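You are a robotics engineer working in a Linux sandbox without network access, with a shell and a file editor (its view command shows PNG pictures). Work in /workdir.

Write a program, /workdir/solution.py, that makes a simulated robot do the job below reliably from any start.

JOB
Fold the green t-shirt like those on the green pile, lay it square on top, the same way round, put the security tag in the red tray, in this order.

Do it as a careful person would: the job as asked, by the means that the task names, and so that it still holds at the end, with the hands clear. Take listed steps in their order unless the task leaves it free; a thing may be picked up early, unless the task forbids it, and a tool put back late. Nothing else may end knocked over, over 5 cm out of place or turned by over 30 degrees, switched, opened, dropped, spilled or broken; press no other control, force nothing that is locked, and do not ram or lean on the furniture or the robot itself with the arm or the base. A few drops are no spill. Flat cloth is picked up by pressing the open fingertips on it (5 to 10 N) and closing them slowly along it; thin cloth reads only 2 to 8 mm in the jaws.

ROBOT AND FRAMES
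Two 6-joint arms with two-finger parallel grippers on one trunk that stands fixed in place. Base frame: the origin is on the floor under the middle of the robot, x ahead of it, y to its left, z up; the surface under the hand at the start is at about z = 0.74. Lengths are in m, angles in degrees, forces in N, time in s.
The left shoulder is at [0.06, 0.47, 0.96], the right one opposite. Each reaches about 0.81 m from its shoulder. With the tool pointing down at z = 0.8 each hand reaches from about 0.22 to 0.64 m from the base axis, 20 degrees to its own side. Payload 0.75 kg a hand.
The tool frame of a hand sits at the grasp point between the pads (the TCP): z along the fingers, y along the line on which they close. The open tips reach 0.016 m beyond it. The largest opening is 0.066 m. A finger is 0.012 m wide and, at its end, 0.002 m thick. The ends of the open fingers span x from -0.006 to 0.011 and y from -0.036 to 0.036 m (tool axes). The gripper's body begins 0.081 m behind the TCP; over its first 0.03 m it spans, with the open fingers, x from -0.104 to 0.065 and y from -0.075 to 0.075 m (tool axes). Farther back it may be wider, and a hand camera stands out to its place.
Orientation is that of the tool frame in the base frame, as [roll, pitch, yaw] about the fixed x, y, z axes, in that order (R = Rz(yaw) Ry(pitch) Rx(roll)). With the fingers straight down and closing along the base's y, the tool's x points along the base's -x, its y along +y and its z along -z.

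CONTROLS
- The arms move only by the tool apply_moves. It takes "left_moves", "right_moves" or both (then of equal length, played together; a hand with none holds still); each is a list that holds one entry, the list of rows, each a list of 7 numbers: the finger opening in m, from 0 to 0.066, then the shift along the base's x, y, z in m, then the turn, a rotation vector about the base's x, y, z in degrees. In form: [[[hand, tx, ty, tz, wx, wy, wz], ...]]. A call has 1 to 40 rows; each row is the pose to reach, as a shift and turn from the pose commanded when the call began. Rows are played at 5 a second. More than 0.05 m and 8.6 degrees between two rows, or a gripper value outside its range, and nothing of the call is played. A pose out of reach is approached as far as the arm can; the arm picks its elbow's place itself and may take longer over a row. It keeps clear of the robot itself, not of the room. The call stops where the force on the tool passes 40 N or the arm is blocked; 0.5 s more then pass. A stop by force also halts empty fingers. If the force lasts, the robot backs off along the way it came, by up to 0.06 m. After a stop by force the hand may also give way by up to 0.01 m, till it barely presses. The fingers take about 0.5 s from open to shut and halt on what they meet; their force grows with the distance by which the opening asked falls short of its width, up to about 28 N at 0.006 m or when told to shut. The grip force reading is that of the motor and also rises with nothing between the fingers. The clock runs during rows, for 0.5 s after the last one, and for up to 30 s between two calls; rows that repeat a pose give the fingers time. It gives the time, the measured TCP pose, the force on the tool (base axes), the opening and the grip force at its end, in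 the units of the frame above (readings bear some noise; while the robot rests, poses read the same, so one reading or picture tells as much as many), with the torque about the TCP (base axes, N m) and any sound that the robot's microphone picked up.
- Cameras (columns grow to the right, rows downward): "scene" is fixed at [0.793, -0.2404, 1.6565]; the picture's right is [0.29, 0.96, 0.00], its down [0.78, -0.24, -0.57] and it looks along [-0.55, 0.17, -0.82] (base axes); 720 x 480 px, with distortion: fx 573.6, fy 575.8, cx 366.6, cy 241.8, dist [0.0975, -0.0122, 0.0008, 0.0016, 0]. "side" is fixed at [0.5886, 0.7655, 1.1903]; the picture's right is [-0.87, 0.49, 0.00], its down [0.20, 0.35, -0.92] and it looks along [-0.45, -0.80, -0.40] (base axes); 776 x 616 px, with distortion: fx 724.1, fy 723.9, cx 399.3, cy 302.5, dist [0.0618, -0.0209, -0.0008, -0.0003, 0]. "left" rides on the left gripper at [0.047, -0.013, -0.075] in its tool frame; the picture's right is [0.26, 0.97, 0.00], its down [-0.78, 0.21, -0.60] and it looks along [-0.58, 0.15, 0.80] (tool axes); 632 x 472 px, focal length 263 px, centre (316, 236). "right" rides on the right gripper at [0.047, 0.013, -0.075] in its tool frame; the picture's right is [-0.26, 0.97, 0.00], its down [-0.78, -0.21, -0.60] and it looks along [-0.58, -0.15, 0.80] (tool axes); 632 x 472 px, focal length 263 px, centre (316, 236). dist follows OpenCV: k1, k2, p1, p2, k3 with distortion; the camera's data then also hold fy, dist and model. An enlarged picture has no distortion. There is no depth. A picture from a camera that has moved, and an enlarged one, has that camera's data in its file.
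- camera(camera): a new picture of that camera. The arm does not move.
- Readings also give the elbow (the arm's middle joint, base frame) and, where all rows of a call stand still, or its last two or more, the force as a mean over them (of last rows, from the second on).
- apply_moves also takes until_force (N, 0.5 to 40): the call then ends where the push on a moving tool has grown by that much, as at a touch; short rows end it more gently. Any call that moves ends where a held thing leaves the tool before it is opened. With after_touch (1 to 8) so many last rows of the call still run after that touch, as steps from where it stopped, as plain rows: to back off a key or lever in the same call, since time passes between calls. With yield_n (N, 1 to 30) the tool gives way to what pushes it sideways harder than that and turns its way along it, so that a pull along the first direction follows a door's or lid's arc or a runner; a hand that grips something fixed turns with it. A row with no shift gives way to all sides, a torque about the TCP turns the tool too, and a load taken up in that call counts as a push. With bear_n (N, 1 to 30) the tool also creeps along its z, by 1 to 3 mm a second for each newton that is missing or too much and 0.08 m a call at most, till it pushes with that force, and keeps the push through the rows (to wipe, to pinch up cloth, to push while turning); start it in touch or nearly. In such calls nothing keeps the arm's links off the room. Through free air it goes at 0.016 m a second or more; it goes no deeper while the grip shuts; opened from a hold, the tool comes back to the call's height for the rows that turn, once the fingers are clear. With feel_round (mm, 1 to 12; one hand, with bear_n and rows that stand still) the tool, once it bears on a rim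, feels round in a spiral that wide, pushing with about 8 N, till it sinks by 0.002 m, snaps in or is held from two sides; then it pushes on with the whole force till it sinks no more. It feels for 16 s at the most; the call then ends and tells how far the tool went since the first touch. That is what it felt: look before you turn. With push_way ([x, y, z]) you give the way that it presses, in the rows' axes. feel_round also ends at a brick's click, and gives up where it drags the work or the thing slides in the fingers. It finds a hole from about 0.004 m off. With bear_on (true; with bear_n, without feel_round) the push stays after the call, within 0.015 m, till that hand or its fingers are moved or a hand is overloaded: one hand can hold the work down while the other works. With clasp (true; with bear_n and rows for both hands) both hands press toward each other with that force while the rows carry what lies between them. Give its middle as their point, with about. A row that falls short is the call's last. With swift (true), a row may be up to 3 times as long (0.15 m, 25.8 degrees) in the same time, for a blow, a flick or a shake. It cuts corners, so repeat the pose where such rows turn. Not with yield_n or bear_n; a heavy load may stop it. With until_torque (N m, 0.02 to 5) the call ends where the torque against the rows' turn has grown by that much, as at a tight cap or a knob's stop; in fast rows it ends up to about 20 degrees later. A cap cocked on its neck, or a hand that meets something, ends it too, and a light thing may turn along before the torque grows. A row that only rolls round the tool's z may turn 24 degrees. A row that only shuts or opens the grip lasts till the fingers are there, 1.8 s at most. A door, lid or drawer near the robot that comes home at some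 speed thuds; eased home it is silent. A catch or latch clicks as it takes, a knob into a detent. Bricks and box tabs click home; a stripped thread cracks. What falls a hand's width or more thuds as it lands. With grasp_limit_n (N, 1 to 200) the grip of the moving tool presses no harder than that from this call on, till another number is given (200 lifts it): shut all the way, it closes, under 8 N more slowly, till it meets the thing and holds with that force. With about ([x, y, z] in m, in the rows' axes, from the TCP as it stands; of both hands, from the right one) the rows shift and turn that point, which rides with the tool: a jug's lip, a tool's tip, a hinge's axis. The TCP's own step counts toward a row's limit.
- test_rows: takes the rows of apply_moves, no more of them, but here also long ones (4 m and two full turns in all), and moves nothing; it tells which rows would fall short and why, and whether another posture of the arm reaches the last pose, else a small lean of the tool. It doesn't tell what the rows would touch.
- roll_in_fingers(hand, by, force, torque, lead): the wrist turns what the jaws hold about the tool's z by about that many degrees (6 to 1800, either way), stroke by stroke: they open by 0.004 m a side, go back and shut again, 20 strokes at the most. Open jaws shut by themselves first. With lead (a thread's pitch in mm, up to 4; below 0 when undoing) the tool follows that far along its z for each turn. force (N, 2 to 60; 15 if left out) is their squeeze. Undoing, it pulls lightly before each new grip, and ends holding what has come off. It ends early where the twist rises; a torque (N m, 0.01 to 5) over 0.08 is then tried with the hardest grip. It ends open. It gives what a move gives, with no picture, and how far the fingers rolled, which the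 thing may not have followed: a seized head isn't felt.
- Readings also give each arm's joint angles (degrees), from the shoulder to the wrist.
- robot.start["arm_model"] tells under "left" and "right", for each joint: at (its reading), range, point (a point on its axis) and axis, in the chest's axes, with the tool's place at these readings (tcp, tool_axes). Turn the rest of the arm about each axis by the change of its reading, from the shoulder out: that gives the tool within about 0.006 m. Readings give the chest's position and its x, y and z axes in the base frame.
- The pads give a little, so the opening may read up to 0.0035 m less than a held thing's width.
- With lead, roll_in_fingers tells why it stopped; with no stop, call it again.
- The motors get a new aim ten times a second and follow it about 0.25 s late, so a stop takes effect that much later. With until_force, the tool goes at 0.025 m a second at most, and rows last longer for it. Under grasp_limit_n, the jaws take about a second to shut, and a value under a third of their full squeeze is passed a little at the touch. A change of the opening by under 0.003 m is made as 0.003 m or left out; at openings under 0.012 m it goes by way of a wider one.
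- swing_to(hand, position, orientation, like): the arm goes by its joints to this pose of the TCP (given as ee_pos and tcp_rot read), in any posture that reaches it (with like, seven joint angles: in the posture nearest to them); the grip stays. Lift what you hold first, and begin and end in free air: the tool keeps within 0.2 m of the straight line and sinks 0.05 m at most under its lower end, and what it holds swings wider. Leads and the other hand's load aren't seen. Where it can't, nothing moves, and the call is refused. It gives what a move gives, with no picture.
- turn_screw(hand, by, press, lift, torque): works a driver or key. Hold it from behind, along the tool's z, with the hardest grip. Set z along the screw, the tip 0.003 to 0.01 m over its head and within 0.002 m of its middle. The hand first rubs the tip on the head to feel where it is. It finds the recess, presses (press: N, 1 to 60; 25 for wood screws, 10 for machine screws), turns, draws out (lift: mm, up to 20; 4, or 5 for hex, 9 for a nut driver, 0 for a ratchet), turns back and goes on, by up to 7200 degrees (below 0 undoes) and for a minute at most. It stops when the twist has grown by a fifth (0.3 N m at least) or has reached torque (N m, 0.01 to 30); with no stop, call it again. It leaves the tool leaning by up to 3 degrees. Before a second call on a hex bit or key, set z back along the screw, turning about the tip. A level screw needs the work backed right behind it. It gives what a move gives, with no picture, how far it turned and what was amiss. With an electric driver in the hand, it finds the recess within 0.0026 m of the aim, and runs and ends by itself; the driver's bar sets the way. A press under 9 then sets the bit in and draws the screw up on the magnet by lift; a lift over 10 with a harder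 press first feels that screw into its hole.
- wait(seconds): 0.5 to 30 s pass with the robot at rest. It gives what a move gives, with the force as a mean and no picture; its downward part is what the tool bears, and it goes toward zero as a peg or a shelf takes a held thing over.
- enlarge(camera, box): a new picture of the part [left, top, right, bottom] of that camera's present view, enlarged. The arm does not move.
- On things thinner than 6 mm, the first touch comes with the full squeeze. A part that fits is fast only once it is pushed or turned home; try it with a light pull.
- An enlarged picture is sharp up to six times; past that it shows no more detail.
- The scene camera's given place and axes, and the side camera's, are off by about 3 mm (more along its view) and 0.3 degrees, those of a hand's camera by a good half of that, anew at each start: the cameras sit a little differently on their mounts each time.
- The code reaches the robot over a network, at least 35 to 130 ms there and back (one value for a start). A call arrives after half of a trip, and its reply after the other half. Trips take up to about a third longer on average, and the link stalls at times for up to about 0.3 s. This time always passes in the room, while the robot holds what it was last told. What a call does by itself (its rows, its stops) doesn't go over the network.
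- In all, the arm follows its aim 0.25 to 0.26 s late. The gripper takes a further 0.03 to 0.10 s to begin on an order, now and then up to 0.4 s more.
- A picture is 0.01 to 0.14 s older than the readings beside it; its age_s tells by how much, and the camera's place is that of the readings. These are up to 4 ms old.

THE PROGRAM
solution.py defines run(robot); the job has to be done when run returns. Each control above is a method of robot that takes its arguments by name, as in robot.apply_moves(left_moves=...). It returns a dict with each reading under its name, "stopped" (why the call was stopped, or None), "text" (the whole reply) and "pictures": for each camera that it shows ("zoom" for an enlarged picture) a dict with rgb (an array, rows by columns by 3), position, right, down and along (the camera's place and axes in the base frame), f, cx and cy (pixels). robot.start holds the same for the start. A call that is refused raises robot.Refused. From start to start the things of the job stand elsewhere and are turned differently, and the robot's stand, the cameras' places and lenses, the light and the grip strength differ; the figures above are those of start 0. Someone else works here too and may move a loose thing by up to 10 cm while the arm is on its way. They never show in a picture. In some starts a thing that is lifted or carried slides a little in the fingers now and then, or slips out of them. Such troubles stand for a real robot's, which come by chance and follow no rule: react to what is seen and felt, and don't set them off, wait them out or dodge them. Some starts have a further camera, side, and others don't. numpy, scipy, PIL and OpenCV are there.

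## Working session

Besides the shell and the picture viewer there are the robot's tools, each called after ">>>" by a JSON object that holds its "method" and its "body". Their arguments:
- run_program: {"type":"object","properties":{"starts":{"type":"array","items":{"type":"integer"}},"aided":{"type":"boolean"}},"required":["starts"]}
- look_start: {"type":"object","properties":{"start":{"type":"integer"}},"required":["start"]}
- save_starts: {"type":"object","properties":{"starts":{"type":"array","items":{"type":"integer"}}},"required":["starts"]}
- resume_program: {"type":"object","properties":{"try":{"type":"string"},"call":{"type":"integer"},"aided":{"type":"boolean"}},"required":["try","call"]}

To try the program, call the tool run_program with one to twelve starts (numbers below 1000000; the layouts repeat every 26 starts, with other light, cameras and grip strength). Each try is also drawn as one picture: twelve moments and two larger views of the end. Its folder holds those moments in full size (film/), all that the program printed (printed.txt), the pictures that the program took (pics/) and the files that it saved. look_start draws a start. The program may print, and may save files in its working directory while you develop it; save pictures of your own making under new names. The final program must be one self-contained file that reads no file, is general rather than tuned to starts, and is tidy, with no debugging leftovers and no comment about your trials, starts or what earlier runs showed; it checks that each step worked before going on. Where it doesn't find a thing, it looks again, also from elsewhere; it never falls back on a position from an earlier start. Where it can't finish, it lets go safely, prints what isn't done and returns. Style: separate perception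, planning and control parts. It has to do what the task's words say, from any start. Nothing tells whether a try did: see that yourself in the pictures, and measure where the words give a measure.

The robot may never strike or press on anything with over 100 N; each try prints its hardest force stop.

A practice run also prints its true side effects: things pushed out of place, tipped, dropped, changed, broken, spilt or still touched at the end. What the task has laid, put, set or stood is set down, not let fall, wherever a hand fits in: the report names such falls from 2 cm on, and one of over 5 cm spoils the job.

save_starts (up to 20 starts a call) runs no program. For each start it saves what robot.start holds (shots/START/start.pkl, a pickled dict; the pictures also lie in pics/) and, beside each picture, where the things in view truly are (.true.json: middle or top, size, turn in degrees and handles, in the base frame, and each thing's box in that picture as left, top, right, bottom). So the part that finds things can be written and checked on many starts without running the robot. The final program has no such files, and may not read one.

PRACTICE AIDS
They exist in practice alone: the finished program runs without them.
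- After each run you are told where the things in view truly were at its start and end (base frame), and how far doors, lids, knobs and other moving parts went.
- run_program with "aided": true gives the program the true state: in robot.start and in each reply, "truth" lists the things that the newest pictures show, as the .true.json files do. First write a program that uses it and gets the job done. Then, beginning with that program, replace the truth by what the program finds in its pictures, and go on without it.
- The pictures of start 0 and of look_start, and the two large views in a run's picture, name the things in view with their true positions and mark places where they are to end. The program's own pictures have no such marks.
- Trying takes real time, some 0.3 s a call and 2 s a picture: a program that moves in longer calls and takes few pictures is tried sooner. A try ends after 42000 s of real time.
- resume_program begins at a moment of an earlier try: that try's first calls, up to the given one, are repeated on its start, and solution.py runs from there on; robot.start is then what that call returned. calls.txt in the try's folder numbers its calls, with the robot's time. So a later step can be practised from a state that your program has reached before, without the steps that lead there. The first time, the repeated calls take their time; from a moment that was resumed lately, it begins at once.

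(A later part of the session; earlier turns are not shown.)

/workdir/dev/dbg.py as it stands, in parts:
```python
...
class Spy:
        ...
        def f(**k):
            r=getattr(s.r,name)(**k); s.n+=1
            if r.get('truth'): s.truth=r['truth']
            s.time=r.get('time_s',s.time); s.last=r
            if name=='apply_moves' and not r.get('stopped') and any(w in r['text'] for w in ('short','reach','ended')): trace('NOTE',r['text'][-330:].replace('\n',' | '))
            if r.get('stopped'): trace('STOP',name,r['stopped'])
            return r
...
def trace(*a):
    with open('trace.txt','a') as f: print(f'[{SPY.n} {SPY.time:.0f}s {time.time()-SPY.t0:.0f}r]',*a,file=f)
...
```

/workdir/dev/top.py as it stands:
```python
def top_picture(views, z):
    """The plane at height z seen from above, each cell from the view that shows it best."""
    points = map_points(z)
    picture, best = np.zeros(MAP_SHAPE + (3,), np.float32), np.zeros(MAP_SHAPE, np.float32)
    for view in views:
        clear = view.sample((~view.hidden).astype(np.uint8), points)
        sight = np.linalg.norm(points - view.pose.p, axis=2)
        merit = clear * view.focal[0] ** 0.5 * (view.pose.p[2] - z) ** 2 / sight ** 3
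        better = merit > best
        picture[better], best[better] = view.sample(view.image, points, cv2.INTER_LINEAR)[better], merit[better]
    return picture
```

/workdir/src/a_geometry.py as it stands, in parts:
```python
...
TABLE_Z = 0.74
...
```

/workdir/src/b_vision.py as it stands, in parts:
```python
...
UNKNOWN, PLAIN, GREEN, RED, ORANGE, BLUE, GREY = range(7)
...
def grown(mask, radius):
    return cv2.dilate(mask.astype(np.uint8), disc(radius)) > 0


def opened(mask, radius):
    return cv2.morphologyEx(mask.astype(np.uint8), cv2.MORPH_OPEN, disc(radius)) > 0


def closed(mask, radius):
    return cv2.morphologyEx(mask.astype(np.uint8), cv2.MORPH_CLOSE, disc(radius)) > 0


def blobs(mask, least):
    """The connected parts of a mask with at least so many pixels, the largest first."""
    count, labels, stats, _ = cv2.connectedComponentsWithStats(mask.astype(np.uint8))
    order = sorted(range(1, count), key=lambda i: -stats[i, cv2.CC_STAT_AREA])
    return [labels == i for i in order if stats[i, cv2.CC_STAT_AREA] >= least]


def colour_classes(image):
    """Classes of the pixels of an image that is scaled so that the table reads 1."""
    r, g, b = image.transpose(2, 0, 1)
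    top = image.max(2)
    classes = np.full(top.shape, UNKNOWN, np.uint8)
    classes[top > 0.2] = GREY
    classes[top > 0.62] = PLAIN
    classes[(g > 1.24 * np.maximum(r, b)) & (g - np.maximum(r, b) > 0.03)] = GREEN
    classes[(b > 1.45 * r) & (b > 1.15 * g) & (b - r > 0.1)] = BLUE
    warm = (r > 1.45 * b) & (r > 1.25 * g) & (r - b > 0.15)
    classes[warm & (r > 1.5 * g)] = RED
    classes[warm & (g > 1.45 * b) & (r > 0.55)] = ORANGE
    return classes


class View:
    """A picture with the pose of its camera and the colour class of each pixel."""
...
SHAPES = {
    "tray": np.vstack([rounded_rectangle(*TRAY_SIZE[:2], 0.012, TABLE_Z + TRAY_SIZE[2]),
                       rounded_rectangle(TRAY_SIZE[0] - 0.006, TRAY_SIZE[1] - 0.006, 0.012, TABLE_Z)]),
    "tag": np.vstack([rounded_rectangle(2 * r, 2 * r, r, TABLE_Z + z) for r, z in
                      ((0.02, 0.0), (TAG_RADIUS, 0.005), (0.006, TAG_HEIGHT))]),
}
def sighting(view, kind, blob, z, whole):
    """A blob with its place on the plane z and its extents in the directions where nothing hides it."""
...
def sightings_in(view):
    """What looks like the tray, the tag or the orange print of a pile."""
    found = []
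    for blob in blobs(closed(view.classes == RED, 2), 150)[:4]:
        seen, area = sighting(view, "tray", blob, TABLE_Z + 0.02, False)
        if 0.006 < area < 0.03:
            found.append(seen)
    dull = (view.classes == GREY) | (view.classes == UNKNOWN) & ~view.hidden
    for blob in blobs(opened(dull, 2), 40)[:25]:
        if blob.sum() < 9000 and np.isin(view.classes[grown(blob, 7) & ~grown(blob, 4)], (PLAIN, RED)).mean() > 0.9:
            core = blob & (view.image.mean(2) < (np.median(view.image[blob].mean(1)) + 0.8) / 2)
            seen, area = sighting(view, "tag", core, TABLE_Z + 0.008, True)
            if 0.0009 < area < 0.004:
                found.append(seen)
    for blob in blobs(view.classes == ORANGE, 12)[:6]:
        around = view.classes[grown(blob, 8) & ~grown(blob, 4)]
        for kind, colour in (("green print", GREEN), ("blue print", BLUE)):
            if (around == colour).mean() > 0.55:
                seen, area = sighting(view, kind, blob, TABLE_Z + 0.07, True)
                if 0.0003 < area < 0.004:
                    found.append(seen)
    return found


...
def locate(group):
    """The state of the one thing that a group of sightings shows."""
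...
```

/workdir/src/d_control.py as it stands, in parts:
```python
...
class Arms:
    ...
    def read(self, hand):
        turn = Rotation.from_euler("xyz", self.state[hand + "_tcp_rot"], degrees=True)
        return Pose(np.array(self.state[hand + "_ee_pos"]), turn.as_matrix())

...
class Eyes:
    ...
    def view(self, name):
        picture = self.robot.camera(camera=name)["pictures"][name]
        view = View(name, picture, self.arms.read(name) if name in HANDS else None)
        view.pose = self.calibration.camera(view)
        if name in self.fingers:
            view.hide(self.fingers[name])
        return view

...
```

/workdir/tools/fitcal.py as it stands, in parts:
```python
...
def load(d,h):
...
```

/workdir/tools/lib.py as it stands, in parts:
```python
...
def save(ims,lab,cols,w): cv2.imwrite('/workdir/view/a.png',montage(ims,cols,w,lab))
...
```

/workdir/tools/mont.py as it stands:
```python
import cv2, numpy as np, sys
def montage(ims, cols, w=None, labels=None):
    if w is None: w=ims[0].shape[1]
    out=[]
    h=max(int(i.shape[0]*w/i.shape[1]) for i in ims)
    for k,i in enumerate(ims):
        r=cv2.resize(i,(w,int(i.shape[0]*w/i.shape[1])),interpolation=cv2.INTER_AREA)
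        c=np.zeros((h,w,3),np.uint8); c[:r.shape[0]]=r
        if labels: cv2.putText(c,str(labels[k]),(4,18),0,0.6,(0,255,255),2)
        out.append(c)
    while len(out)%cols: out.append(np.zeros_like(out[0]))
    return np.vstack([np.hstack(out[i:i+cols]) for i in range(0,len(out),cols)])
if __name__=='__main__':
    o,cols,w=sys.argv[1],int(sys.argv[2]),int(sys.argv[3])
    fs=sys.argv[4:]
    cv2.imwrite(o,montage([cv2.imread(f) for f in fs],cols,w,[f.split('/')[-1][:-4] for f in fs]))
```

>>> {"method": "run_program", "body": {"starts": [0,21,23,31,34,35,37,38,39,42,47,52], "aided": true}}

```text
start 0: the program ran to its end; ended at 165 s after 129 calls; force stops 0; side effects: none; picture: runs/019_start0/film.png
truly, at the start (base frame, m): green t-shirt middle [0.485, 0.009, 0.768], its own corners (two of the hem, then the upper outer ends) [[0.538, -0.048, 0.742], [0.448, -0.013, 0.741], [0.547, 0.069, 0.741], [0.531, 0.026, 0.777]], the middle of its top edge [0.521, 0.035, 0.769], 22% lying open; security tag middle [0.309, -0.448, 0.751], turned 12.0 degrees; red tray top [0.339, 0.314, 0.744], turned 105.0 degrees; red tray middle [0.339, 0.314, 0.755], turned -75.0 degrees; folded green t-shirt middle [0.516, -0.397, 0.792], turned -78.0 degrees
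truly, at the end (base frame, m): green t-shirt middle [0.485, 0.009, 0.768], its own corners (two of the hem, then the upper outer ends) [[0.538, -0.048, 0.742], [0.448, -0.013, 0.741], [0.547, 0.069, 0.741], [0.531, 0.026, 0.777]], the middle of its top edge [0.521, 0.035, 0.769], 22% lying open; security tag middle [0.342, 0.331, 0.755], turned 39.0 degrees; red tray top [0.341, 0.335, 0.744], turned 110.0 degrees; red tray middle [0.341, 0.335, 0.755], turned -70.0 degrees; folded green t-shirt middle [0.516, -0.397, 0.792], turned -78.0 degrees; folded green t-shirt middle [0.523, -0.399, 0.771], turned -77.0 degrees; folded green t-shirt middle [0.527, -0.391, 0.75], turned -79.0 degrees

start 21: the program ran to its end; ended at 123 s after 100 calls; force stops 0; side effects: none; picture: runs/019_start21/film.png
truly, at the start (base frame, m): green t-shirt middle [0.495, 0.029, 0.768], its own corners (two of the hem, then the upper outer ends) [[0.561, -0.012, 0.742], [0.465, -0.001, 0.741], [0.541, 0.103, 0.741], [0.536, 0.058, 0.777]], the middle of its top edge [0.524, 0.063, 0.769], 22% lying open; security tag middle [0.343, -0.251, 0.751], turned -153.0 degrees; red tray top [0.335, 0.282, 0.744], turned 106.0 degrees; red tray middle [0.335, 0.282, 0.755], turned -74.0 degrees; folded green t-shirt middle [0.557, -0.39, 0.792], turned -115.0 degrees
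truly, at the end (base frame, m): green t-shirt middle [0.495, 0.029, 0.768], its own corners (two of the hem, then the upper outer ends) [[0.561, -0.012, 0.742], [0.465, -0.001, 0.741], [0.541, 0.103, 0.741], [0.536, 0.058, 0.777]], the middle of its top edge [0.524, 0.063, 0.769], 22% lying open; security tag middle [0.336, 0.299, 0.755], turned -132.0 degrees; red tray top [0.338, 0.301, 0.744], turned 111.0 degrees; red tray middle [0.338, 0.301, 0.755], turned -69.0 degrees; folded green t-shirt middle [0.557, -0.39, 0.792], turned -115.0 degrees; folded green t-shirt middle [0.555, -0.394, 0.771], turned -114.0 degrees; folded green t-shirt middle [0.563, -0.39, 0.75], turned -117.0 degrees

start 23: the program ran to its end; ended at 384 s after 354 calls; force stops 0; side effects: none; picture: runs/019_start23/film.png
truly, at the start (base frame, m): green t-shirt middle [0.485, -0.194, 0.768], its own corners (two of the hem, then the upper outer ends) [[0.526, -0.26, 0.742], [0.445, -0.209, 0.741], [0.558, -0.147, 0.741], [0.534, -0.186, 0.776]], the middle of its top edge [0.525, -0.176, 0.769], 22% lying open; security tag middle [0.296, -0.434, 0.751], turned 156.0 degrees; red tray top [0.353, 0.057, 0.744], turned 73.0 degrees; red tray middle [0.353, 0.057, 0.755], turned -107.0 degrees; folded green t-shirt middle [0.541, -0.501, 0.792], turned -98.0 degrees; folded green t-shirt middle [0.543, -0.513, 0.771], turned -97.0 degrees; folded green t-shirt middle [0.549, -0.51, 0.75], turned -100.0 degrees
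truly, at the end (base frame, m): green t-shirt middle [0.485, -0.194, 0.768], its own corners (two of the hem, then the upper outer ends) [[0.526, -0.26, 0.742], [0.445, -0.209, 0.741], [0.558, -0.147, 0.741], [0.534, -0.186, 0.776]], the middle of its top edge [0.525, -0.176, 0.769], 22% lying open; security tag middle [0.345, 0.045, 0.751], turned 169.0 degrees; red tray top [0.382, 0.119, 0.744], turned 64.0 degrees; red tray middle [0.382, 0.119, 0.755], turned -116.0 degrees
Not done: the tag did not get into the tray

start 31: the program ran to its end; ended at 425 s after 362 calls; force stops 0; side effects: none; picture: runs/019_start31/film.png
truly, at the start (base frame, m): green t-shirt middle [0.514, -0.091, 0.768], its own corners (two of the hem, then the upper outer ends) [[0.576, -0.138, 0.742], [0.482, -0.119, 0.741], [0.565, -0.021, 0.741], [0.557, -0.066, 0.776]], the middle of its top edge [0.545, -0.06, 0.769], 22% lying open; security tag middle [0.303, -0.31, 0.751], turned -161.0 degrees; red tray top [0.417, 0.186, 0.744], turned 83.0 degrees; red tray middle [0.417, 0.186, 0.755], turned -97.0 degrees; folded green t-shirt middle [0.561, -0.52, 0.792], turned -102.0 degrees; folded green t-shirt middle [0.563, -0.534, 0.771], turned -101.0 degrees; folded green t-shirt middle [0.569, -0.527, 0.75], turned -104.0 degrees
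truly, at the end (base frame, m): green t-shirt middle [0.514, -0.091, 0.768], its own corners (two of the hem, then the upper outer ends) [[0.576, -0.138, 0.742], [0.482, -0.119, 0.741], [0.565, -0.021, 0.741], [0.557, -0.066, 0.776]], the middle of its top edge [0.545, -0.06, 0.769], 22% lying open; security tag middle [0.432, 0.204, 0.753], turned 58.0 degrees; red tray top [0.45, 0.287, 0.744], turned 78.0 degrees
Not done: the tag did not get into the tray

start 34: the program ran to its end; ended at 164 s after 121 calls; force stops 0; side effects: none; picture: runs/019_start34/film.png
truly, at the start (base frame, m): green t-shirt middle [0.489, 0.224, 0.768], its own corners (two of the hem, then the upper outer ends) [[0.527, 0.156, 0.742], [0.449, 0.212, 0.741], [0.565, 0.268, 0.741], [0.539, 0.23, 0.776]], the middle of its top edge [0.531, 0.24, 0.769], 22% lying open; security tag middle [0.478, -0.378, 0.751], turned -50.0 degrees; red tray top [0.498, 0.406, 0.744], turned 112.0 degrees; red tray middle [0.498, 0.406, 0.755], turned -68.0 degrees; folded green t-shirt middle [0.531, -0.17, 0.792], turned -99.0 degrees; folded green t-shirt middle [0.533, -0.183, 0.771], turned -98.0 degrees; folded green t-shirt middle [0.539, -0.179, 0.75], turned -100.0 degrees
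truly, at the end (base frame, m): green t-shirt middle [0.554, 0.348, 0.766], its own corners (two of the hem, then the upper outer ends) [[0.434, 0.342, 0.742], [0.538, 0.386, 0.741], [0.588, 0.245, 0.741], [0.548, 0.291, 0.778]], the middle of its top edge [0.556, 0.297, 0.768], 22% lying open; security tag middle [0.505, 0.5, 0.755], turned -48.0 degrees; red tray top [0.505, 0.51, 0.744], turned 97.0 degrees; red tray middle [0.505, 0.51, 0.755], turned -83.0 degrees; folded green t-shirt middle [0.531, -0.17, 0.792], turned -99.0 degrees; folded green t-shirt middle [0.533, -0.183, 0.771], turned -98.0 degrees; folded green t-shirt middle [0.539, -0.179, 0.75], turned -100.0 degrees

start 35: the program ran to its end; ended at 321 s after 317 calls; force stops 0; side effects: none; picture: runs/019_start35/film.png
truly, at the start (base frame, m): green t-shirt middle [0.513, -0.209, 0.768], its own corners (two of the hem, then the upper outer ends) [[0.574, -0.258, 0.742], [0.48, -0.236, 0.741], [0.567, -0.141, 0.741], [0.557, -0.186, 0.776]], the middle of its top edge [0.546, -0.179, 0.769], 22% lying open; security tag middle [0.321, -0.506, 0.751], turned 34.0 degrees; red tray top [0.386, 0.109, 0.744], turned 84.0 degrees; red tray middle [0.386, 0.109, 0.755], turned -96.0 degrees; folded green t-shirt middle [0.564, -0.502, 0.792], turned -110.0 degrees; folded green t-shirt middle [0.564, -0.511, 0.771], turned -109.0 degrees; folded green t-shirt middle [0.571, -0.505, 0.75], turned -111.0 degrees
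truly, at the end (base frame, m): green t-shirt middle [0.513, -0.209, 0.768], its own corners (two of the hem, then the upper outer ends) [[0.574, -0.258, 0.742], [0.48, -0.236, 0.741], [0.567, -0.141, 0.741], [0.557, -0.186, 0.776]], the middle of its top edge [0.546, -0.179, 0.769], 22% lying open; security tag middle [0.385, 0.108, 0.751], turned 51.0 degrees; red tray top [0.409, 0.178, 0.744], turned 69.0 degrees; red tray middle [0.409, 0.178, 0.755], turned -111.0 degrees; folded blue t-shirt middle [0.79, 0.235, 0.812], turned -90.0 degrees; folded blue t-shirt middle [0.793, 0.239, 0.791], turned -89.0 degrees; folded blue t-shirt middle [0.787, 0.241, 0.771], turned -90.0 degrees; folded blue t-shirt middle [0.786, 0.236, 0.75], turned -89.0 degrees
Not done: the tag did not get into the tray

start 37: the program ran to its end; ended at 138 s after 110 calls; force stops 0; side effects: none; picture: runs/019_start37/film.png
truly, at the start (base frame, m): green t-shirt middle [0.515, -0.09, 0.768], its own corners (two of the hem, then the upper outer ends) [[0.562, -0.152, 0.742], [0.476, -0.108, 0.741], [0.584, -0.037, 0.741], [0.563, -0.078, 0.777]], the middle of its top edge [0.554, -0.069, 0.769], 22% lying open; security tag middle [0.329, -0.282, 0.751], turned -108.0 degrees; red tray top [0.39, 0.236, 0.744], turned 113.0 degrees; red tray middle [0.39, 0.236, 0.755], turned -67.0 degrees
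truly, at the end (base frame, m): green t-shirt middle [0.515, -0.09, 0.768], its own corners (two of the hem, then the upper outer ends) [[0.562, -0.152, 0.742], [0.476, -0.108, 0.741], [0.584, -0.037, 0.741], [0.563, -0.078, 0.777]], the middle of its top edge [0.554, -0.069, 0.769], 22% lying open; security tag middle [0.415, 0.274, 0.755], turned -69.0 degrees; red tray top [0.411, 0.27, 0.744], turned 118.0 degrees; red tray middle [0.411, 0.27, 0.755], turned -62.0 degrees; folded green t-shirt middle [0.622, -0.377, 0.792], turned -73.0 degrees; folded green t-shirt middle [0.628, -0.382, 0.771], turned -72.0 degrees; folded green t-shirt middle [0.632, -0.372, 0.75], turned -75.0 degrees

start 38: the program ran to its end; ended at 128 s after 99 calls; force stops 0; side effects: none; picture: runs/019_start38/film.png
truly, at the start (base frame, m): green t-shirt middle [0.549, 0.164, 0.768], its own corners (two of the hem, then the upper outer ends) [[0.62, 0.132, 0.742], [0.524, 0.13, 0.741], [0.584, 0.244, 0.741], [0.586, 0.198, 0.776]], the middle of its top edge [0.573, 0.201, 0.769], 22% lying open; security tag middle [0.458, -0.169, 0.751], turned 28.0 degrees; red tray top [0.464, 0.42, 0.744], turned 76.0 degrees; red tray middle [0.464, 0.42, 0.755], turned -104.0 degrees; folded green t-shirt middle [0.554, -0.339, 0.792], turned -72.0 degrees; folded green t-shirt middle [0.56, -0.345, 0.771], turned -71.0 degrees; folded green t-shirt middle [0.563, -0.335, 0.75], turned -74.0 degrees
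truly, at the end (base frame, m): green t-shirt middle [0.549, 0.164, 0.768], its own corners (two of the hem, then the upper outer ends) [[0.62, 0.132, 0.742], [0.524, 0.13, 0.741], [0.584, 0.244, 0.741], [0.586, 0.198, 0.776]], the middle of its top edge [0.573, 0.201, 0.769], 22% lying open; security tag middle [0.457, 0.437, 0.755], turned -178.0 degrees; red tray top [0.463, 0.438, 0.744], turned 80.0 degrees; red tray middle [0.463, 0.438, 0.755], turned -100.0 degrees; folded green t-shirt middle [0.554, -0.339, 0.792], turned -72.0 degrees; folded green t-shirt middle [0.56, -0.345, 0.771], turned -71.0 degrees; folded green t-shirt middle [0.563, -0.335, 0.75], turned -74.0 degrees

start 39: the program ran to its end; ended at 114 s after 100 calls; force stops 0; side effects: none; picture: runs/019_start39/film.png
truly, at the start (base frame, m): green t-shirt middle [0.483, -0.13, 0.768], its own corners (two of the hem, then the upper outer ends) [[0.53, -0.193, 0.742], [0.444, -0.148, 0.741], [0.552, -0.077, 0.741], [0.531, -0.118, 0.776]], the middle of its top edge [0.522, -0.109, 0.769], 22% lying open; security tag middle [0.268, -0.407, 0.751], turned 156.0 degrees; red tray top [0.484, 0.155, 0.744], turned 72.0 degrees; red tray middle [0.484, 0.155, 0.755], turned -108.0 degrees
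truly, at the end (base frame, m): green t-shirt middle [0.483, -0.13, 0.768], its own corners (two of the hem, then the upper outer ends) [[0.53, -0.193, 0.742], [0.444, -0.148, 0.741], [0.552, -0.077, 0.741], [0.531, -0.118, 0.776]], the middle of its top edge [0.522, -0.109, 0.769], 22% lying open; security tag middle [0.488, 0.175, 0.755], turned -178.0 degrees; red tray top [0.483, 0.176, 0.744], turned 77.0 degrees; folded green t-shirt middle [0.586, -0.432, 0.792], turned -101.0 degrees; folded green t-shirt middle [0.588, -0.447, 0.771], turned -100.0 degrees; red tray middle [0.483, 0.176, 0.755], turned -103.0 degrees; folded green t-shirt middle [0.594, -0.44, 0.75], turned -103.0 degrees

start 42: the program ran to its end; ended at 136 s after 103 calls; force stops 0; side effects: none; picture: runs/019_start42/film.png
truly, at the start (base frame, m): green t-shirt middle [0.461, 0.154, 0.768], its own corners (two of the hem, then the upper outer ends) [[0.509, 0.093, 0.742], [0.423, 0.135, 0.741], [0.528, 0.209, 0.741], [0.509, 0.168, 0.777]], the middle of its top edge [0.499, 0.177, 0.769], 22% lying open; security tag middle [0.35, -0.375, 0.751], turned 173.0 degrees; red tray top [0.382, 0.363, 0.744], turned 63.0 degrees; folded green t-shirt middle [0.422, -0.182, 0.792], turned -101.0 degrees; folded green t-shirt middle [0.424, -0.197, 0.771], turned -100.0 degrees; folded green t-shirt middle [0.43, -0.19, 0.75], turned -102.0 degrees; red tray middle [0.382, 0.363, 0.755], turned -117.0 degrees
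truly, at the end (base frame, m): green t-shirt middle [0.461, 0.154, 0.768], its own corners (two of the hem, then the upper outer ends) [[0.509, 0.093, 0.742], [0.423, 0.135, 0.741], [0.528, 0.209, 0.741], [0.509, 0.168, 0.777]], the middle of its top edge [0.499, 0.177, 0.769], 22% lying open; security tag middle [0.41, 0.365, 0.755], turned -31.0 degrees; red tray top [0.404, 0.369, 0.744], turned 67.0 degrees; red tray middle [0.404, 0.369, 0.755], turned -113.0 degrees; folded green t-shirt middle [0.432, -0.181, 0.792], turned -105.0 degrees; folded green t-shirt middle [0.428, -0.189, 0.771], turned -102.0 degrees; folded green t-shirt middle [0.435, -0.183, 0.75], turned -105.0 degrees

start 47: the program ran to its end; ended at 306 s after 227 calls; force stops 0; side effects: none; picture: runs/019_start47/film.png
truly, at the start (base frame, m): green t-shirt middle [0.495, 0.029, 0.768], its own corners (two of the hem, then the upper outer ends) [[0.561, -0.012, 0.742], [0.465, -0.001, 0.741], [0.541, 0.104, 0.741], [0.536, 0.058, 0.777]], the middle of its top edge [0.524, 0.063, 0.769], 22% lying open; security tag middle [0.343, -0.251, 0.751], turned -153.0 degrees; red tray top [0.335, 0.283, 0.744], turned 106.0 degrees; red tray middle [0.335, 0.283, 0.755], turned -74.0 degrees; folded green t-shirt middle [0.557, -0.389, 0.792], turned -115.0 degrees
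truly, at the end (base frame, m): green t-shirt middle [0.495, 0.029, 0.768], its own corners (two of the hem, then the upper outer ends) [[0.561, -0.012, 0.742], [0.465, -0.001, 0.741], [0.541, 0.104, 0.741], [0.536, 0.058, 0.777]], the middle of its top edge [0.524, 0.063, 0.769], 22% lying open; security tag middle [0.333, 0.278, 0.755], turned -138.0 degrees; red tray top [0.335, 0.283, 0.744], turned 106.0 degrees; folded green t-shirt middle [0.557, -0.389, 0.792], turned -115.0 degrees
Not done: the tray could not be approached

start 52: the program ran to its end; ended at 195 s after 142 calls; force stops 0; side effects: none; picture: runs/019_start52/film.png
truly, at the start (base frame, m): green t-shirt middle [0.485, 0.009, 0.768], its own corners (two of the hem, then the upper outer ends) [[0.538, -0.048, 0.742], [0.448, -0.013, 0.741], [0.547, 0.069, 0.741], [0.531, 0.026, 0.777]], the middle of its top edge [0.521, 0.034, 0.769], 22% lying open; security tag middle [0.309, -0.449, 0.751], turned 12.0 degrees; red tray top [0.339, 0.314, 0.744], turned 105.0 degrees; red tray middle [0.339, 0.314, 0.755], turned -75.0 degrees; folded green t-shirt middle [0.516, -0.397, 0.792], turned -78.0 degrees; folded green t-shirt middle [0.522, -0.399, 0.771], turned -77.0 degrees; folded green t-shirt middle [0.527, -0.391, 0.75], turned -79.0 degrees
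truly, at the end (base frame, m): green t-shirt middle [0.485, 0.009, 0.768], its own corners (two of the hem, then the upper outer ends) [[0.538, -0.048, 0.742], [0.448, -0.013, 0.741], [0.547, 0.069, 0.741], [0.531, 0.026, 0.777]], the middle of its top edge [0.521, 0.034, 0.769], 22% lying open; security tag middle [0.336, 0.336, 0.755], turned 73.0 degrees; red tray top [0.339, 0.334, 0.744], turned 110.0 degrees; red tray middle [0.339, 0.334, 0.755], turned -70.0 degrees; folded green t-shirt middle [0.516, -0.397, 0.792], turned -78.0 degrees; folded green t-shirt middle [0.522, -0.399, 0.771], turned -77.0 degrees; folded green t-shirt middle [0.527, -0.391, 0.75], turned -79.0 degrees
```

```bash
cd /workdir; f(){ grep -vE "^ +own|  true|\] (seen|set|found) " runs/019_start$1/trace.txt | sed -E 's/ [0-9]+r\]/]/; s/ F [0-9.]+ \[[^]]*\]//' | cut -c1-175 | sed -n "$2"; }; f 23 1,42p; echo; f 0 2,26p
```

```text
[29 24s] cal 0.32 edges 0.232 0.394 place [ 0.7   -0.016  0.   ] pile [ 0.541 -0.499 -8.   ] tray [  0.352   0.057 -17.081] tag [  0.296  -0.434 -37.801]
[29 24s] forces 7 15
[29 24s] == tag
[34 44s] settled [ 0.298 -0.434  0.787] right tip [ 0.298 -0.435  0.787] w 0.0659 tag [([0.296, -0.434, 0.751], 0)]
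[35 44s] approached tag [ 0.298 -0.434  2.127]
[37 45s] settled [ 0.298 -0.434  0.742] right tip [ 0.299 -0.434  0.742] w 0.0659 tag [([0.296, -0.434, 0.751], 0)]
[40 49s] closed right tip [ 0.298 -0.435  0.741] w 0.0443 tag [([0.296, -0.435, 0.752], 0)]
[56 68s] == tag
[62 76s] settled [ 0.298 -0.062  0.787] left tip [ 0.298 -0.063  0.785] w 0.0659 tag [([0.297, -0.065, 0.751], 0)]
[63 76s] approached tag [ 0.298 -0.06  24.126]
[66 79s] settled [ 0.298 -0.06   0.742] left tip [ 0.297 -0.061  0.743] w 0.0659 tag [([0.297, -0.065, 0.751], 0)]
[69 83s] closed left tip [ 0.307 -0.056  0.743] w 0.0445 tag [([0.308, -0.061, 0.752], 0)]
[85 99s] == tag
[93 109s] settled [0.338 0.068 0.787] left tip [0.337 0.069 0.785] w 0.0659 tag [([0.345, 0.045, 0.751], 0)]
[108 125s] settled [0.337 0.068 0.787] left tip [0.338 0.068 0.787] w 0.0659 tag [([0.345, 0.045, 0.751], 0)]
[119 137s] LETGO "the {kind} could not be approached")
<run_path>.Trouble: the tag could not be approached

[132 149s] == tag
[140 159s] settled [0.337 0.067 0.787] left tip [0.336 0.068 0.786] w 0.0659 tag [([0.345, 0.045, 0.751], 0)]
[155 174s] settled [0.337 0.068 0.787] left tip [0.337 0.068 0.787] w 0.0659 tag [([0.345, 0.045, 0.751], 0)]
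[166 186s] LETGO "the {kind} could not be approached")
<run_path>.Trouble: the tag could not be approached

[179 198s] == tag
[187 208s] settled [0.338 0.067 0.787] left tip [0.338 0.067 0.786] w 0.0659 tag [([0.345, 0.045, 0.751], 0)]
[202 223s] settled [0.337 0.068 0.787] left tip [0.336 0.069 0.785] w 0.0659 tag [([0.345, 0.045, 0.751], 0)]
[213 235s] LETGO "the {kind} could not be approached")
<run_path>.Trouble: the tag could not be approached

[226 247s] == tag
[234 257s] settled [0.337 0.068 0.787] left tip [0.337 0.07  0.786] w 0.0659 tag [([0.345, 0.045, 0.751], 0)]
[248 272s] settled [0.337 0.068 0.787] left tip [0.337 0.069 0.786] w 0.0659 tag [([0.345, 0.045, 0.751], 0)]
[259 284s] LETGO "the {kind} could not be approached")
<run_path>.Trouble: the tag could not be approached

[272 296s] == tag
[280 305s] settled [0.338 0.067 0.787] left tip [0.337 0.068 0.785] w 0.0659 tag [([0.345, 0.045, 0.751], 0)]
[294 320s] settled [0.337 0.067 0.787] left tip [0.336 0.068 0.787] w 0.0659 tag [([0.345, 0.045, 0.751], 0)]
[305 331s] LETGO "the {kind} could not be approached")
<run_path>.Trouble: the tag could not be approached


[29 21s] forces 7 7
[29 21s] == tag
[34 40s] settled [ 0.305 -0.449  0.787] right tip [ 0.306 -0.449  0.787] w 0.066 tag [([0.309, -0.448, 0.751], 0)]
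[35 40s] approached tag [ 0.307 -0.45   5.035]
[37 42s] settled [ 0.307 -0.45   0.742] right tip [ 0.307 -0.45   0.743] w 0.0657 tag [([0.309, -0.448, 0.751], 0)]
[40 49s] closed right tip [ 0.308 -0.457  0.743] w 0.0508 tag [([0.31, -0.456, 0.751], 0)]
[41 52s] LETGO "the {hand} hand lost what it held")
<run_path>.Trouble: the right hand lost what it held

[42 54s] == tag
[53 68s] settled [ 0.319 -0.398  0.787] right tip [ 0.32  -0.398  0.787] w 0.0653 tag [([0.321, -0.397, 0.751], 0)]
[54 68s] approached tag [ 0.319 -0.398  0.454]
[56 69s] settled [ 0.319 -0.398  0.742] right tip [ 0.319 -0.398  0.743] w 0.0653 tag [([0.321, -0.397, 0.751], 0)]
[59 73s] closed right tip [ 0.323 -0.408  0.743] w 0.0452 tag [([0.325, -0.409, 0.752], 0)]
[73 92s] == tag
[79 99s] settled [ 0.301 -0.06   0.787] left tip [ 0.302 -0.06   0.786] w 0.066 tag [([0.298, -0.06, 0.751], 0)]
[80 99s] approached tag [ 0.3   -0.06  -6.093]
[83 101s] settled [ 0.3   -0.06   0.742] left tip [ 0.3   -0.06   0.742] w 0.066 tag [([0.298, -0.06, 0.751], 0)]
[86 105s] closed left tip [ 0.297 -0.061  0.742] w 0.0452 tag [([0.296, -0.061, 0.751], 0)]
[98 125s] == tray
[118 152s] approached tray [ 0.338  0.313 15.357]
[121 154s] settled [0.326 0.359 0.753] left tip [0.325 0.357 0.754] w 0.0399 tag [([0.339, 0.309, 0.755], 0)]
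[124 159s] closed left tip [0.325 0.358 0.753] w 0.0036 tag [([0.339, 0.309, 0.755], 0)]
```

```bash
cd /workdir; cat > /tmp/v.py <<'E'
import re,glob,numpy as np
for d in sorted(glob.glob('runs/019_*'),key=lambda d:int(d.split('start')[1])):
    L=open(d+'/trace.txt').read().split('\n'); out=[]; prev=None; inag=True
    for l in L:
        if 'forces' in l: out.append(l.split('forces')[1])
        if '== tray' in l: inag=False
        m=re.search(r'(settled|closed).* (left|right) tip \[(.*?)\] w ([\d.]+) F ([\d.]+) .*tag \[\(\[(.*?)\]',l)
        if m and inag:
            tip=np.array(m[3].split(),float); tag=np.array(m[6].split(','),float)
            if m[1]=='closed': out.append(f"{m[2][0]} err{np.round(1000*(prev[0]-prev[1]))[:2]} drift{np.round(1000*(tip-prev[0]))} w{1000*float(m[4]):.0f} F{m[5]}")
            prev=(tip,tag)
        if 'Trouble:' in l: out.append('!'+l.split('Trouble:')[1][5:32])
        if 'STOP' in l: out.append('STOP'+l.split('apply_moves')[1][:70])
    o=[x for i,x in enumerate(out) if i==0 or x!=out[i-1]]
    print(d[-7:],' | '.join(o).replace('. ',' ').replace('.]',']'))
E
python3 /tmp/v.py; sed -n 36,42p runs/019_start0/calls.txt; grep -c . runs/019_start0/calls.txt; sed -n '/== tray/,$p' runs/019_start47/trace.txt | grep -E "found|true" | head -6 | cut -c1-200
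```

```text
_start0  7 7 | r err[-2 -2] drift[ 1 -7  0] w51 F4.1 | !right hand lost what it hel | r err[-2 -1] drift[  4 -10   0] w45 F5.6 | l err[2 0] drift[-3 -1  0] w45 F6.3
start21  7 15 | r err[12  1] drift[ 4 -5  0] w44 F13.1 | l err[15  2] drift[4 3 0] w44 F13.2
start23  7 15 | r err[3 0] drift[-1 -1 -1] w44 F14.6 | l err[0 4] drift[10  5  0] w44 F14.3 | !tag could not be approached | !tag did not get into the tr
start31  7 15 | r err[ 3 -2] drift[ 1 -1  0] w44 F14.6 | l err[3 2] drift[7 4 0] w45 F14.2 | l err[9 3] drift[-1  2 -1] w42 F12.9 | !tag could not be approached | !tag did not get into the tr
start34  7 7 | r err[ 4 -3] drift[-2  3  0] w45 F6.7 | l err[2 0] drift[-5 -3  0] w54 F5.3 | !left hand lost what it held | l err[3 0] drift[-8 -5  0] w45 F5.7
start35  7 7 | r err[ 6 -2] drift[0 2 0] w56 F5.0 | !right hand lost what it hel | r err[4 0] drift[ 0 -3 -1] w45 F7.3 | l err[5 1] drift[ 2  1 -1] w45 F8.2 | !tag could not be approached | !left hand closed on nothing | !tag could not be approached | !tag did not get into the tr
start37  14 14 | r err[1 1] drift[-1  0 -2] w44 F14.5 | l err[0 3] drift[ 1 -1  0] w45 F15.0
start38  7 7 | r err[-1 -4] drift[ 0 -1 -3] w45 F4.8 | l err[-4 -1] drift[0 0 0] w45 F5.8
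start39  14 14 | r err[-3  2] drift[-1 -1  0] w45 F13.5 | l err[-5  2] drift[0 0 0] w44 F13.5
start42  7 7 | r err[1 0] drift[ 0 -2 -2] w45 F6.2 | l err[5 3] drift[-6 -3 -1] w45 F5.8
start47  7 15 | r err[13  1] drift[ 5 -7 -1] w44 F14.9 | l err[15  3] drift[4 2 0] w45 F15.9 | !tray could not be approache
start52  7 15 | r err[-2  2] drift[ 2 -9  0] w44 F14.4 | l err[ 0 -4] drift[-1  1  0] w45 F13.1 | !tray could not be approache
36 41.9 s apply_moves
37 41.9 s camera
38 47.7 s apply_moves
39 48.7 s apply_moves
40 48.7 s camera
41 52.1 s apply_moves
42 54.0 s apply_moves
129
[85 106s 156r] found tray [ 0.346  0.283 16.026]
[85 106s 156r]   true [('securi', [0.333, 0.278, 0.755], -138.0), ('red tr', [0.335, 0.283, 0.755], -74.0), ('folded', [0.557, -0.389, 0.792], -115.0), ('folded', [0.556, -0.394, 0.771], -114.0), ('fo
[91 114s 162r] found tray [ 0.346  0.283 16.173]
[91 114s 162r]   true [('securi', [0.333, 0.278, 0.755], -138.0), ('red tr', [0.335, 0.283, 0.755], -74.0), ('folded', [0.557, -0.389, 0.792], -115.0), ('folded', [0.556, -0.394, 0.771], -114.0), ('fo
[97 123s 168r] found tray [ 0.346  0.283 16.151]
[97 123s 168r]   true [('securi', [0.333, 0.278, 0.755], -138.0), ('red tr', [0.335, 0.283, 0.755], -74.0), ('folded', [0.557, -0.389, 0.792], -115.0), ('folded', [0.556, -0.394, 0.771], -114.0), ('fo
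```

```bash
cd /workdir; ls runs/019_start23/pics | sed -n 60,90p | tr '\n' ' '; sed -n 84,94p runs/019_start23/calls.txt | tr '\n' ';'; ls runs/019_start47/pics | grep png | sed -n 50,62p | tr '\n' ' '; sed -n '/== tray/,$p' runs/019_start47/trace.txt | head -3 | cut -c1-100
```

```text
053_left.png 054_right.json 054_right.png 056_left.json 056_left.png 057_right.json 057_right.png 059_left.json 059_left.png 060_right.json 060_right.png 063_left.json 063_left.png 064_right.json 064_right.png 066_left.json 066_left.png 071_left.json 071_left.png 072_left.json 072_left.png 075_left.json 075_left.png 079_left.json 079_left.png 087_left.json 087_left.png 088_right.json 088_right.png 090_left.json 090_left.png 84 99.5 s camera;85 99.7 s camera;86 103.8 s apply_moves;87 104.1 s camera;88 105.2 s apply_moves;89 105.4 s camera;90 107.1 s apply_moves;91 108.2 s apply_moves;92 109.3 s apply_moves;93 109.4 s camera;94 109.6 s camera;106_left.png 108_left.png 111_left.png 113_left.png 115_left.png 118_left.png 120_left.png 122_left.png 125_left.png 127_left.png 129_left.png 132_left.png 134_left.png [79 98s 150r] == tray
[85 106s 156r] found tray [ 0.346  0.283 16.026]
[85 106s 156r]   true [('securi', [0.333, 0.278, 0.755], -138.0), ('red tr', [0.335, 0.283, 0.755], 
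```

```bash
cd /workdir; ls runs/019_start23/pics | grep png | sed -n 46,56p | tr '\n' ' '; ls runs/019_start47/pics | grep png | sed -n 42,50p | tr '\n' ' '; cat > /tmp/v.py <<'E'
exec(open('/workdir/tools/lib.py').read())
fs=sorted(glob.glob('/workdir/runs/019_start23/pics/*_left.png')); fs=[f for f in fs if 92<=int(f.split('/')[-1][:3])<=101][:3]
fs+=[f for f in sorted(glob.glob('/workdir/runs/019_start47/pics/*_left.png')) if 82<=int(f.split('/')[-1][:3])<=92][:3]
save([cv2.imread(f) for f in fs],[f[-24:] for f in fs],3,420)
E
python3 /tmp/v.py
```

```text
091_right.png 093_left.png 094_right.png 097_left.png 098_right.png 100_left.png 103_left.png 107_left.png 108_left.png 111_left.png 112_right.png 087_left.png 089_left.png 092_left.png 094_left.png 096_left.png 099_left.png 101_left.png 104_left.png 106_left.png 
```

View /workdir/view/a.png

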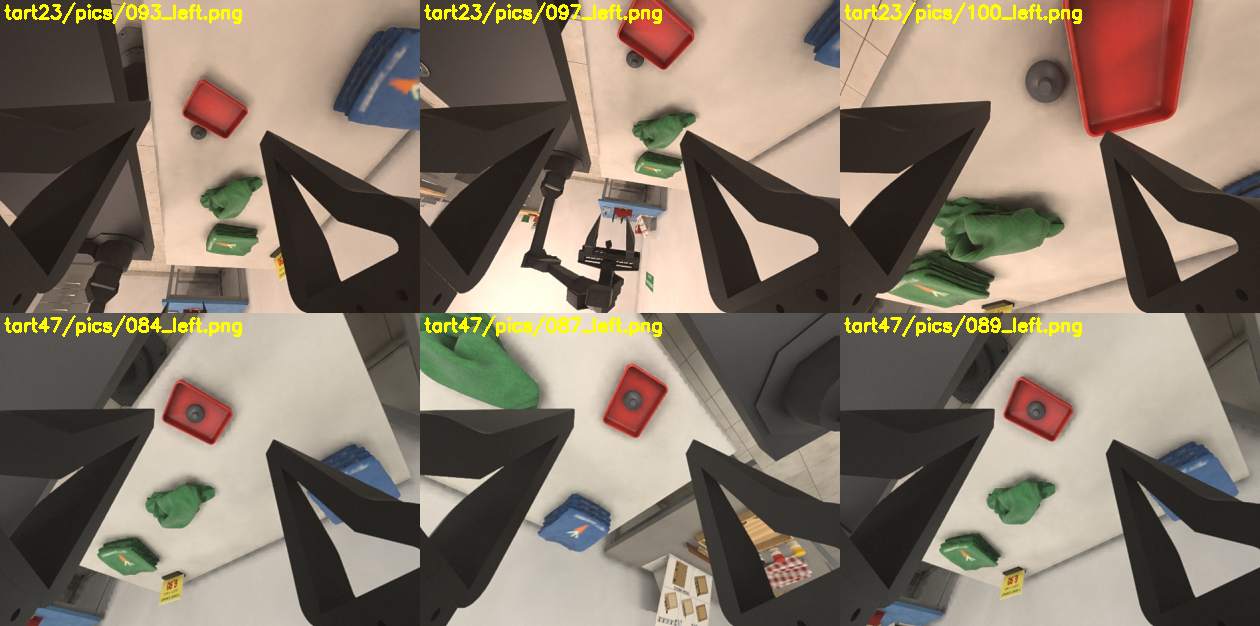

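```bash
cd /workdir; cat > /tmp/v.py <<'E'
exec(open('/workdir/tools/lib.py').read())
ims=[];lab=[]
for f in ['019_start23/pics/100_left','019_start23/pics/103_left','019_start23/pics/107_left','019_start47/pics/082_left','019_start52/pics/082_left']:
    try: im=cv2.imread(f'/workdir/runs/{f}.png'); j=json.load(open(f'/workdir/runs/{f}.json'))
    except Exception as e: print(f,'none'); continue
    v=View('left',dict(j,rgb=im[:,:,::-1]))
    pal=np.array([(0,0,0),(230,230,230),(0,200,0),(0,0,220),(0,140,255),(255,0,0),(120,120,120)],np.uint8)
    ims+=[im,pal[v.classes]]; lab+=[f[-16:],'']
    print(f,[(s.kind,s.spot,len(s.directions)) for s in sightings_in(v)])
save(ims,lab,4,330)
E
python3 /tmp/v.py
```

```text
019_start23/pics/100_left [('tray', array([0.373, 0.118]), 5), ('tag', array([0.338, 0.055]), 12)]
019_start23/pics/103_left [('tray', array([0.361, 0.128]), 8), ('tag', array([0.339, 0.054]), 12)]
019_start23/pics/107_left [('tray', array([0.36 , 0.132]), 7)]
019_start47/pics/082_left none
019_start52/pics/082_left none[ WARN:0@0.833] global loadsave.cpp:275 findDecoder imread_('/workdir/runs/019_start47/pics/082_left.png'): can't open/read file: check file path/integrity
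[ WARN:0@0.834] global loadsave.cpp:275 findDecoder imread_('/workdir/runs/019_start52/pics/082_left.png'): can't open/read file: check file path/integrity
```

View /workdir/view/a.png

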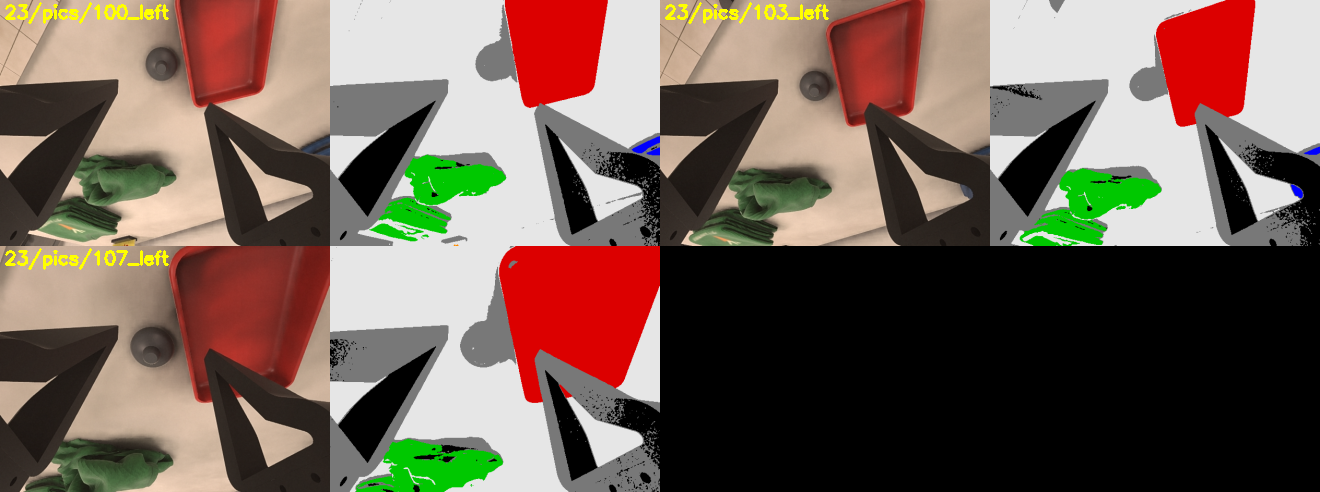

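```bash
cd /workdir; cat > tools/ed.py <<'E'
def sub(f,a,b,n=1):
    s=open(f).read(); assert s.count(a)>=1,(f,a[:60]); open(f,'w').write(s.replace(a,b) if n==0 else s.replace(a,b,n))
def cut(f,a,b,new):
    s=open(f).read(); i=s.index(a); j=s.index(b,i) if b else len(s); open(f,'w').write(s[:i]+new+s[j:])
A,V,P,C,J=[f'/workdir/src/{n}.py' for n in ('a_geometry','b_vision','c_plan','d_control','e_job')]
E
python3 - <<'E'
exec(open('/workdir/tools/ed.py').read())
cut(V,'    dull = (view.classes == GREY)','    for blob in blobs(view.classes == ORANGE','''    dull = (view.classes == GREY) | (view.classes == UNKNOWN) & ~view.hidden
    level = view.image.mean(2)
    for blob in [blob for blob in blobs(opened(dull, 2), 40)[:25] if blob.sum() < 30000]:
        around = np.bincount(view.classes[grown(blob, 7) & ~grown(blob, 4)], minlength=7)
        core = blob & (level < (np.median(level[blob]) + 0.8) / 2)
        if around[PLAIN] < 0.9 * around.sum():
            if around[[PLAIN, RED]].sum() < 0.6 * around.sum() or around[[PLAIN, RED, GREEN]].sum() < 0.85 * around.sum():
                continue
            core = round_part(blob & (level < (np.percentile(level[blob], 25) + 0.65) / 2))
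        if core.any():
            seen, area = sighting(view, "tag", core, TABLE_Z + 0.008, True)
            if 0.0009 < area < 0.004:
                found.append(seen)
''')
sub(V,'def colour_classes','''def round_part(mask):
    """The thickest part of a mask, without the tails that shadows add to it."""
    mask = ndimage.binary_fill_holes(closed(mask, 2))
    thick = blobs(opened(mask, 0.7 * cv2.distanceTransform(mask.astype(np.uint8), cv2.DIST_L2, 5).max()), 1)
    return thick[0] if thick else mask


def colour_classes''')
E
cat > /tmp/v.py <<'E'
exec(open('/workdir/tools/lib.py').read())
ims=[];lab=[]
fs=[f'/workdir/runs/019_start23/pics/{n}_left.png' for n in ('093','100','103','107')]+[f for f in sorted(glob.glob('/workdir/runs/019_start47/pics/*_left.png')) if 78<=int(f.split('/')[-1][:3])<=84]
for f in fs:
    im=cv2.imread(f); j=json.load(open(f[:-3]+'json')); v=View('left',dict(j,rgb=im[:,:,::-1]))
    print(f[-24:],[(s.kind,locate([s]),len(s.directions)) for s in sightings_in(v) if s.kind in SHAPES])
    if '47' in f[-24:-12]: ims.append(im); lab.append(f[-12:])
save(ims,lab,4,330)
E
python3 /tmp/v.py
```

```text
tart23/pics/093_left.png [('tray', array([  0.379,   0.106, -22.09 ]), 12), ('tag', array([  0.345,   0.027, -17.483]), 12)]
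tart23/pics/100_left.png [('tray', array([ 0.364,  0.106, -3.591]), 5), ('tag', array([  0.341,   0.045, -22.887]), 12)]
tart23/pics/103_left.png [('tray', array([ 0.374,  0.113, -2.604]), 8), ('tag', array([  0.342,   0.047, -24.058]), 12)]
tart23/pics/107_left.png [('tray', array([  0.376,   0.123, -21.749]), 7), ('tag', array([ 0.345,  0.053, -1.381]), 12)]
tart47/pics/084_left.png [('tray', array([ 0.327,  0.306, 14.356]), 12), ('tag', array([ 0.324,  0.3  , 20.093]), 12)]
```

View /workdir/view/a.png

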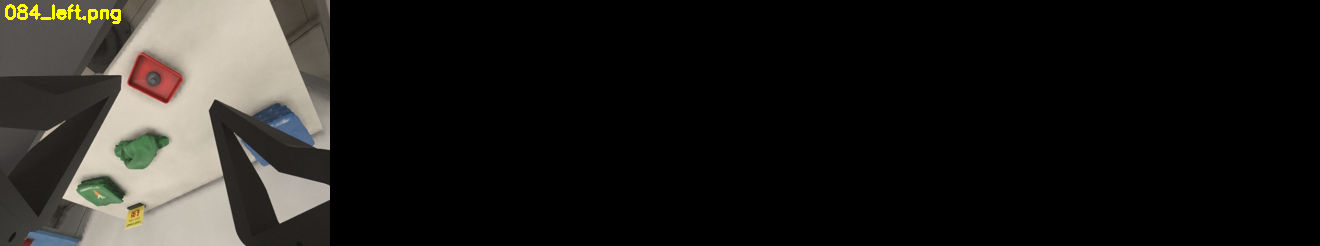

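```bash
cd /workdir; cat > /tmp/v.py <<'E'
exec(open('/workdir/tools/lib.py').read())
ims=[];lab=[]
fs=[f for f in sorted(glob.glob('/workdir/runs/019_start47/pics/*_left.png')) if 90<=int(f.split('/')[-1][:3])<=99]
for f in fs:
    im=cv2.imread(f); j=json.load(open(f[:-3]+'json')); v=View('left',dict(j,rgb=im[:,:,::-1]))
    print(f[-24:],np.round(j['position'],2),[(s.kind,locate([s]),len(s.directions)) for s in sightings_in(v) if s.kind in SHAPES])
    if j['position'][2]<1.05: ims.append(im); lab.append(f[-12:])
save(ims[:1],lab[:1],1,400)
E
python3 /tmp/v.py
```

```text
tart47/pics/092_left.png [0.26 0.18 1.16] [('tray', array([ 0.335,  0.301, 14.486]), 12), ('tag', array([ 0.334,  0.3  , 64.734]), 12)]
tart47/pics/094_left.png [0.28 0.31 0.99] [('tray', array([ 0.322,  0.294, 17.828]), 6), ('tag', array([0.324, 0.29 , 5.391]), 12)]
tart47/pics/096_left.png [0.26 0.41 1.16] [('tray', array([ 0.327,  0.306, 14.207]), 12), ('tag', array([  0.324,   0.3  , 140.703]), 12), ('tag', array([ 0.743, -0.351, 82.341]), 12)]
tart47/pics/099_left.png [0.26 0.18 1.16] [('tray', array([ 0.335,  0.301, 14.57 ]), 12), ('tag', array([  0.334,   0.299, 109.828]), 12)]
```

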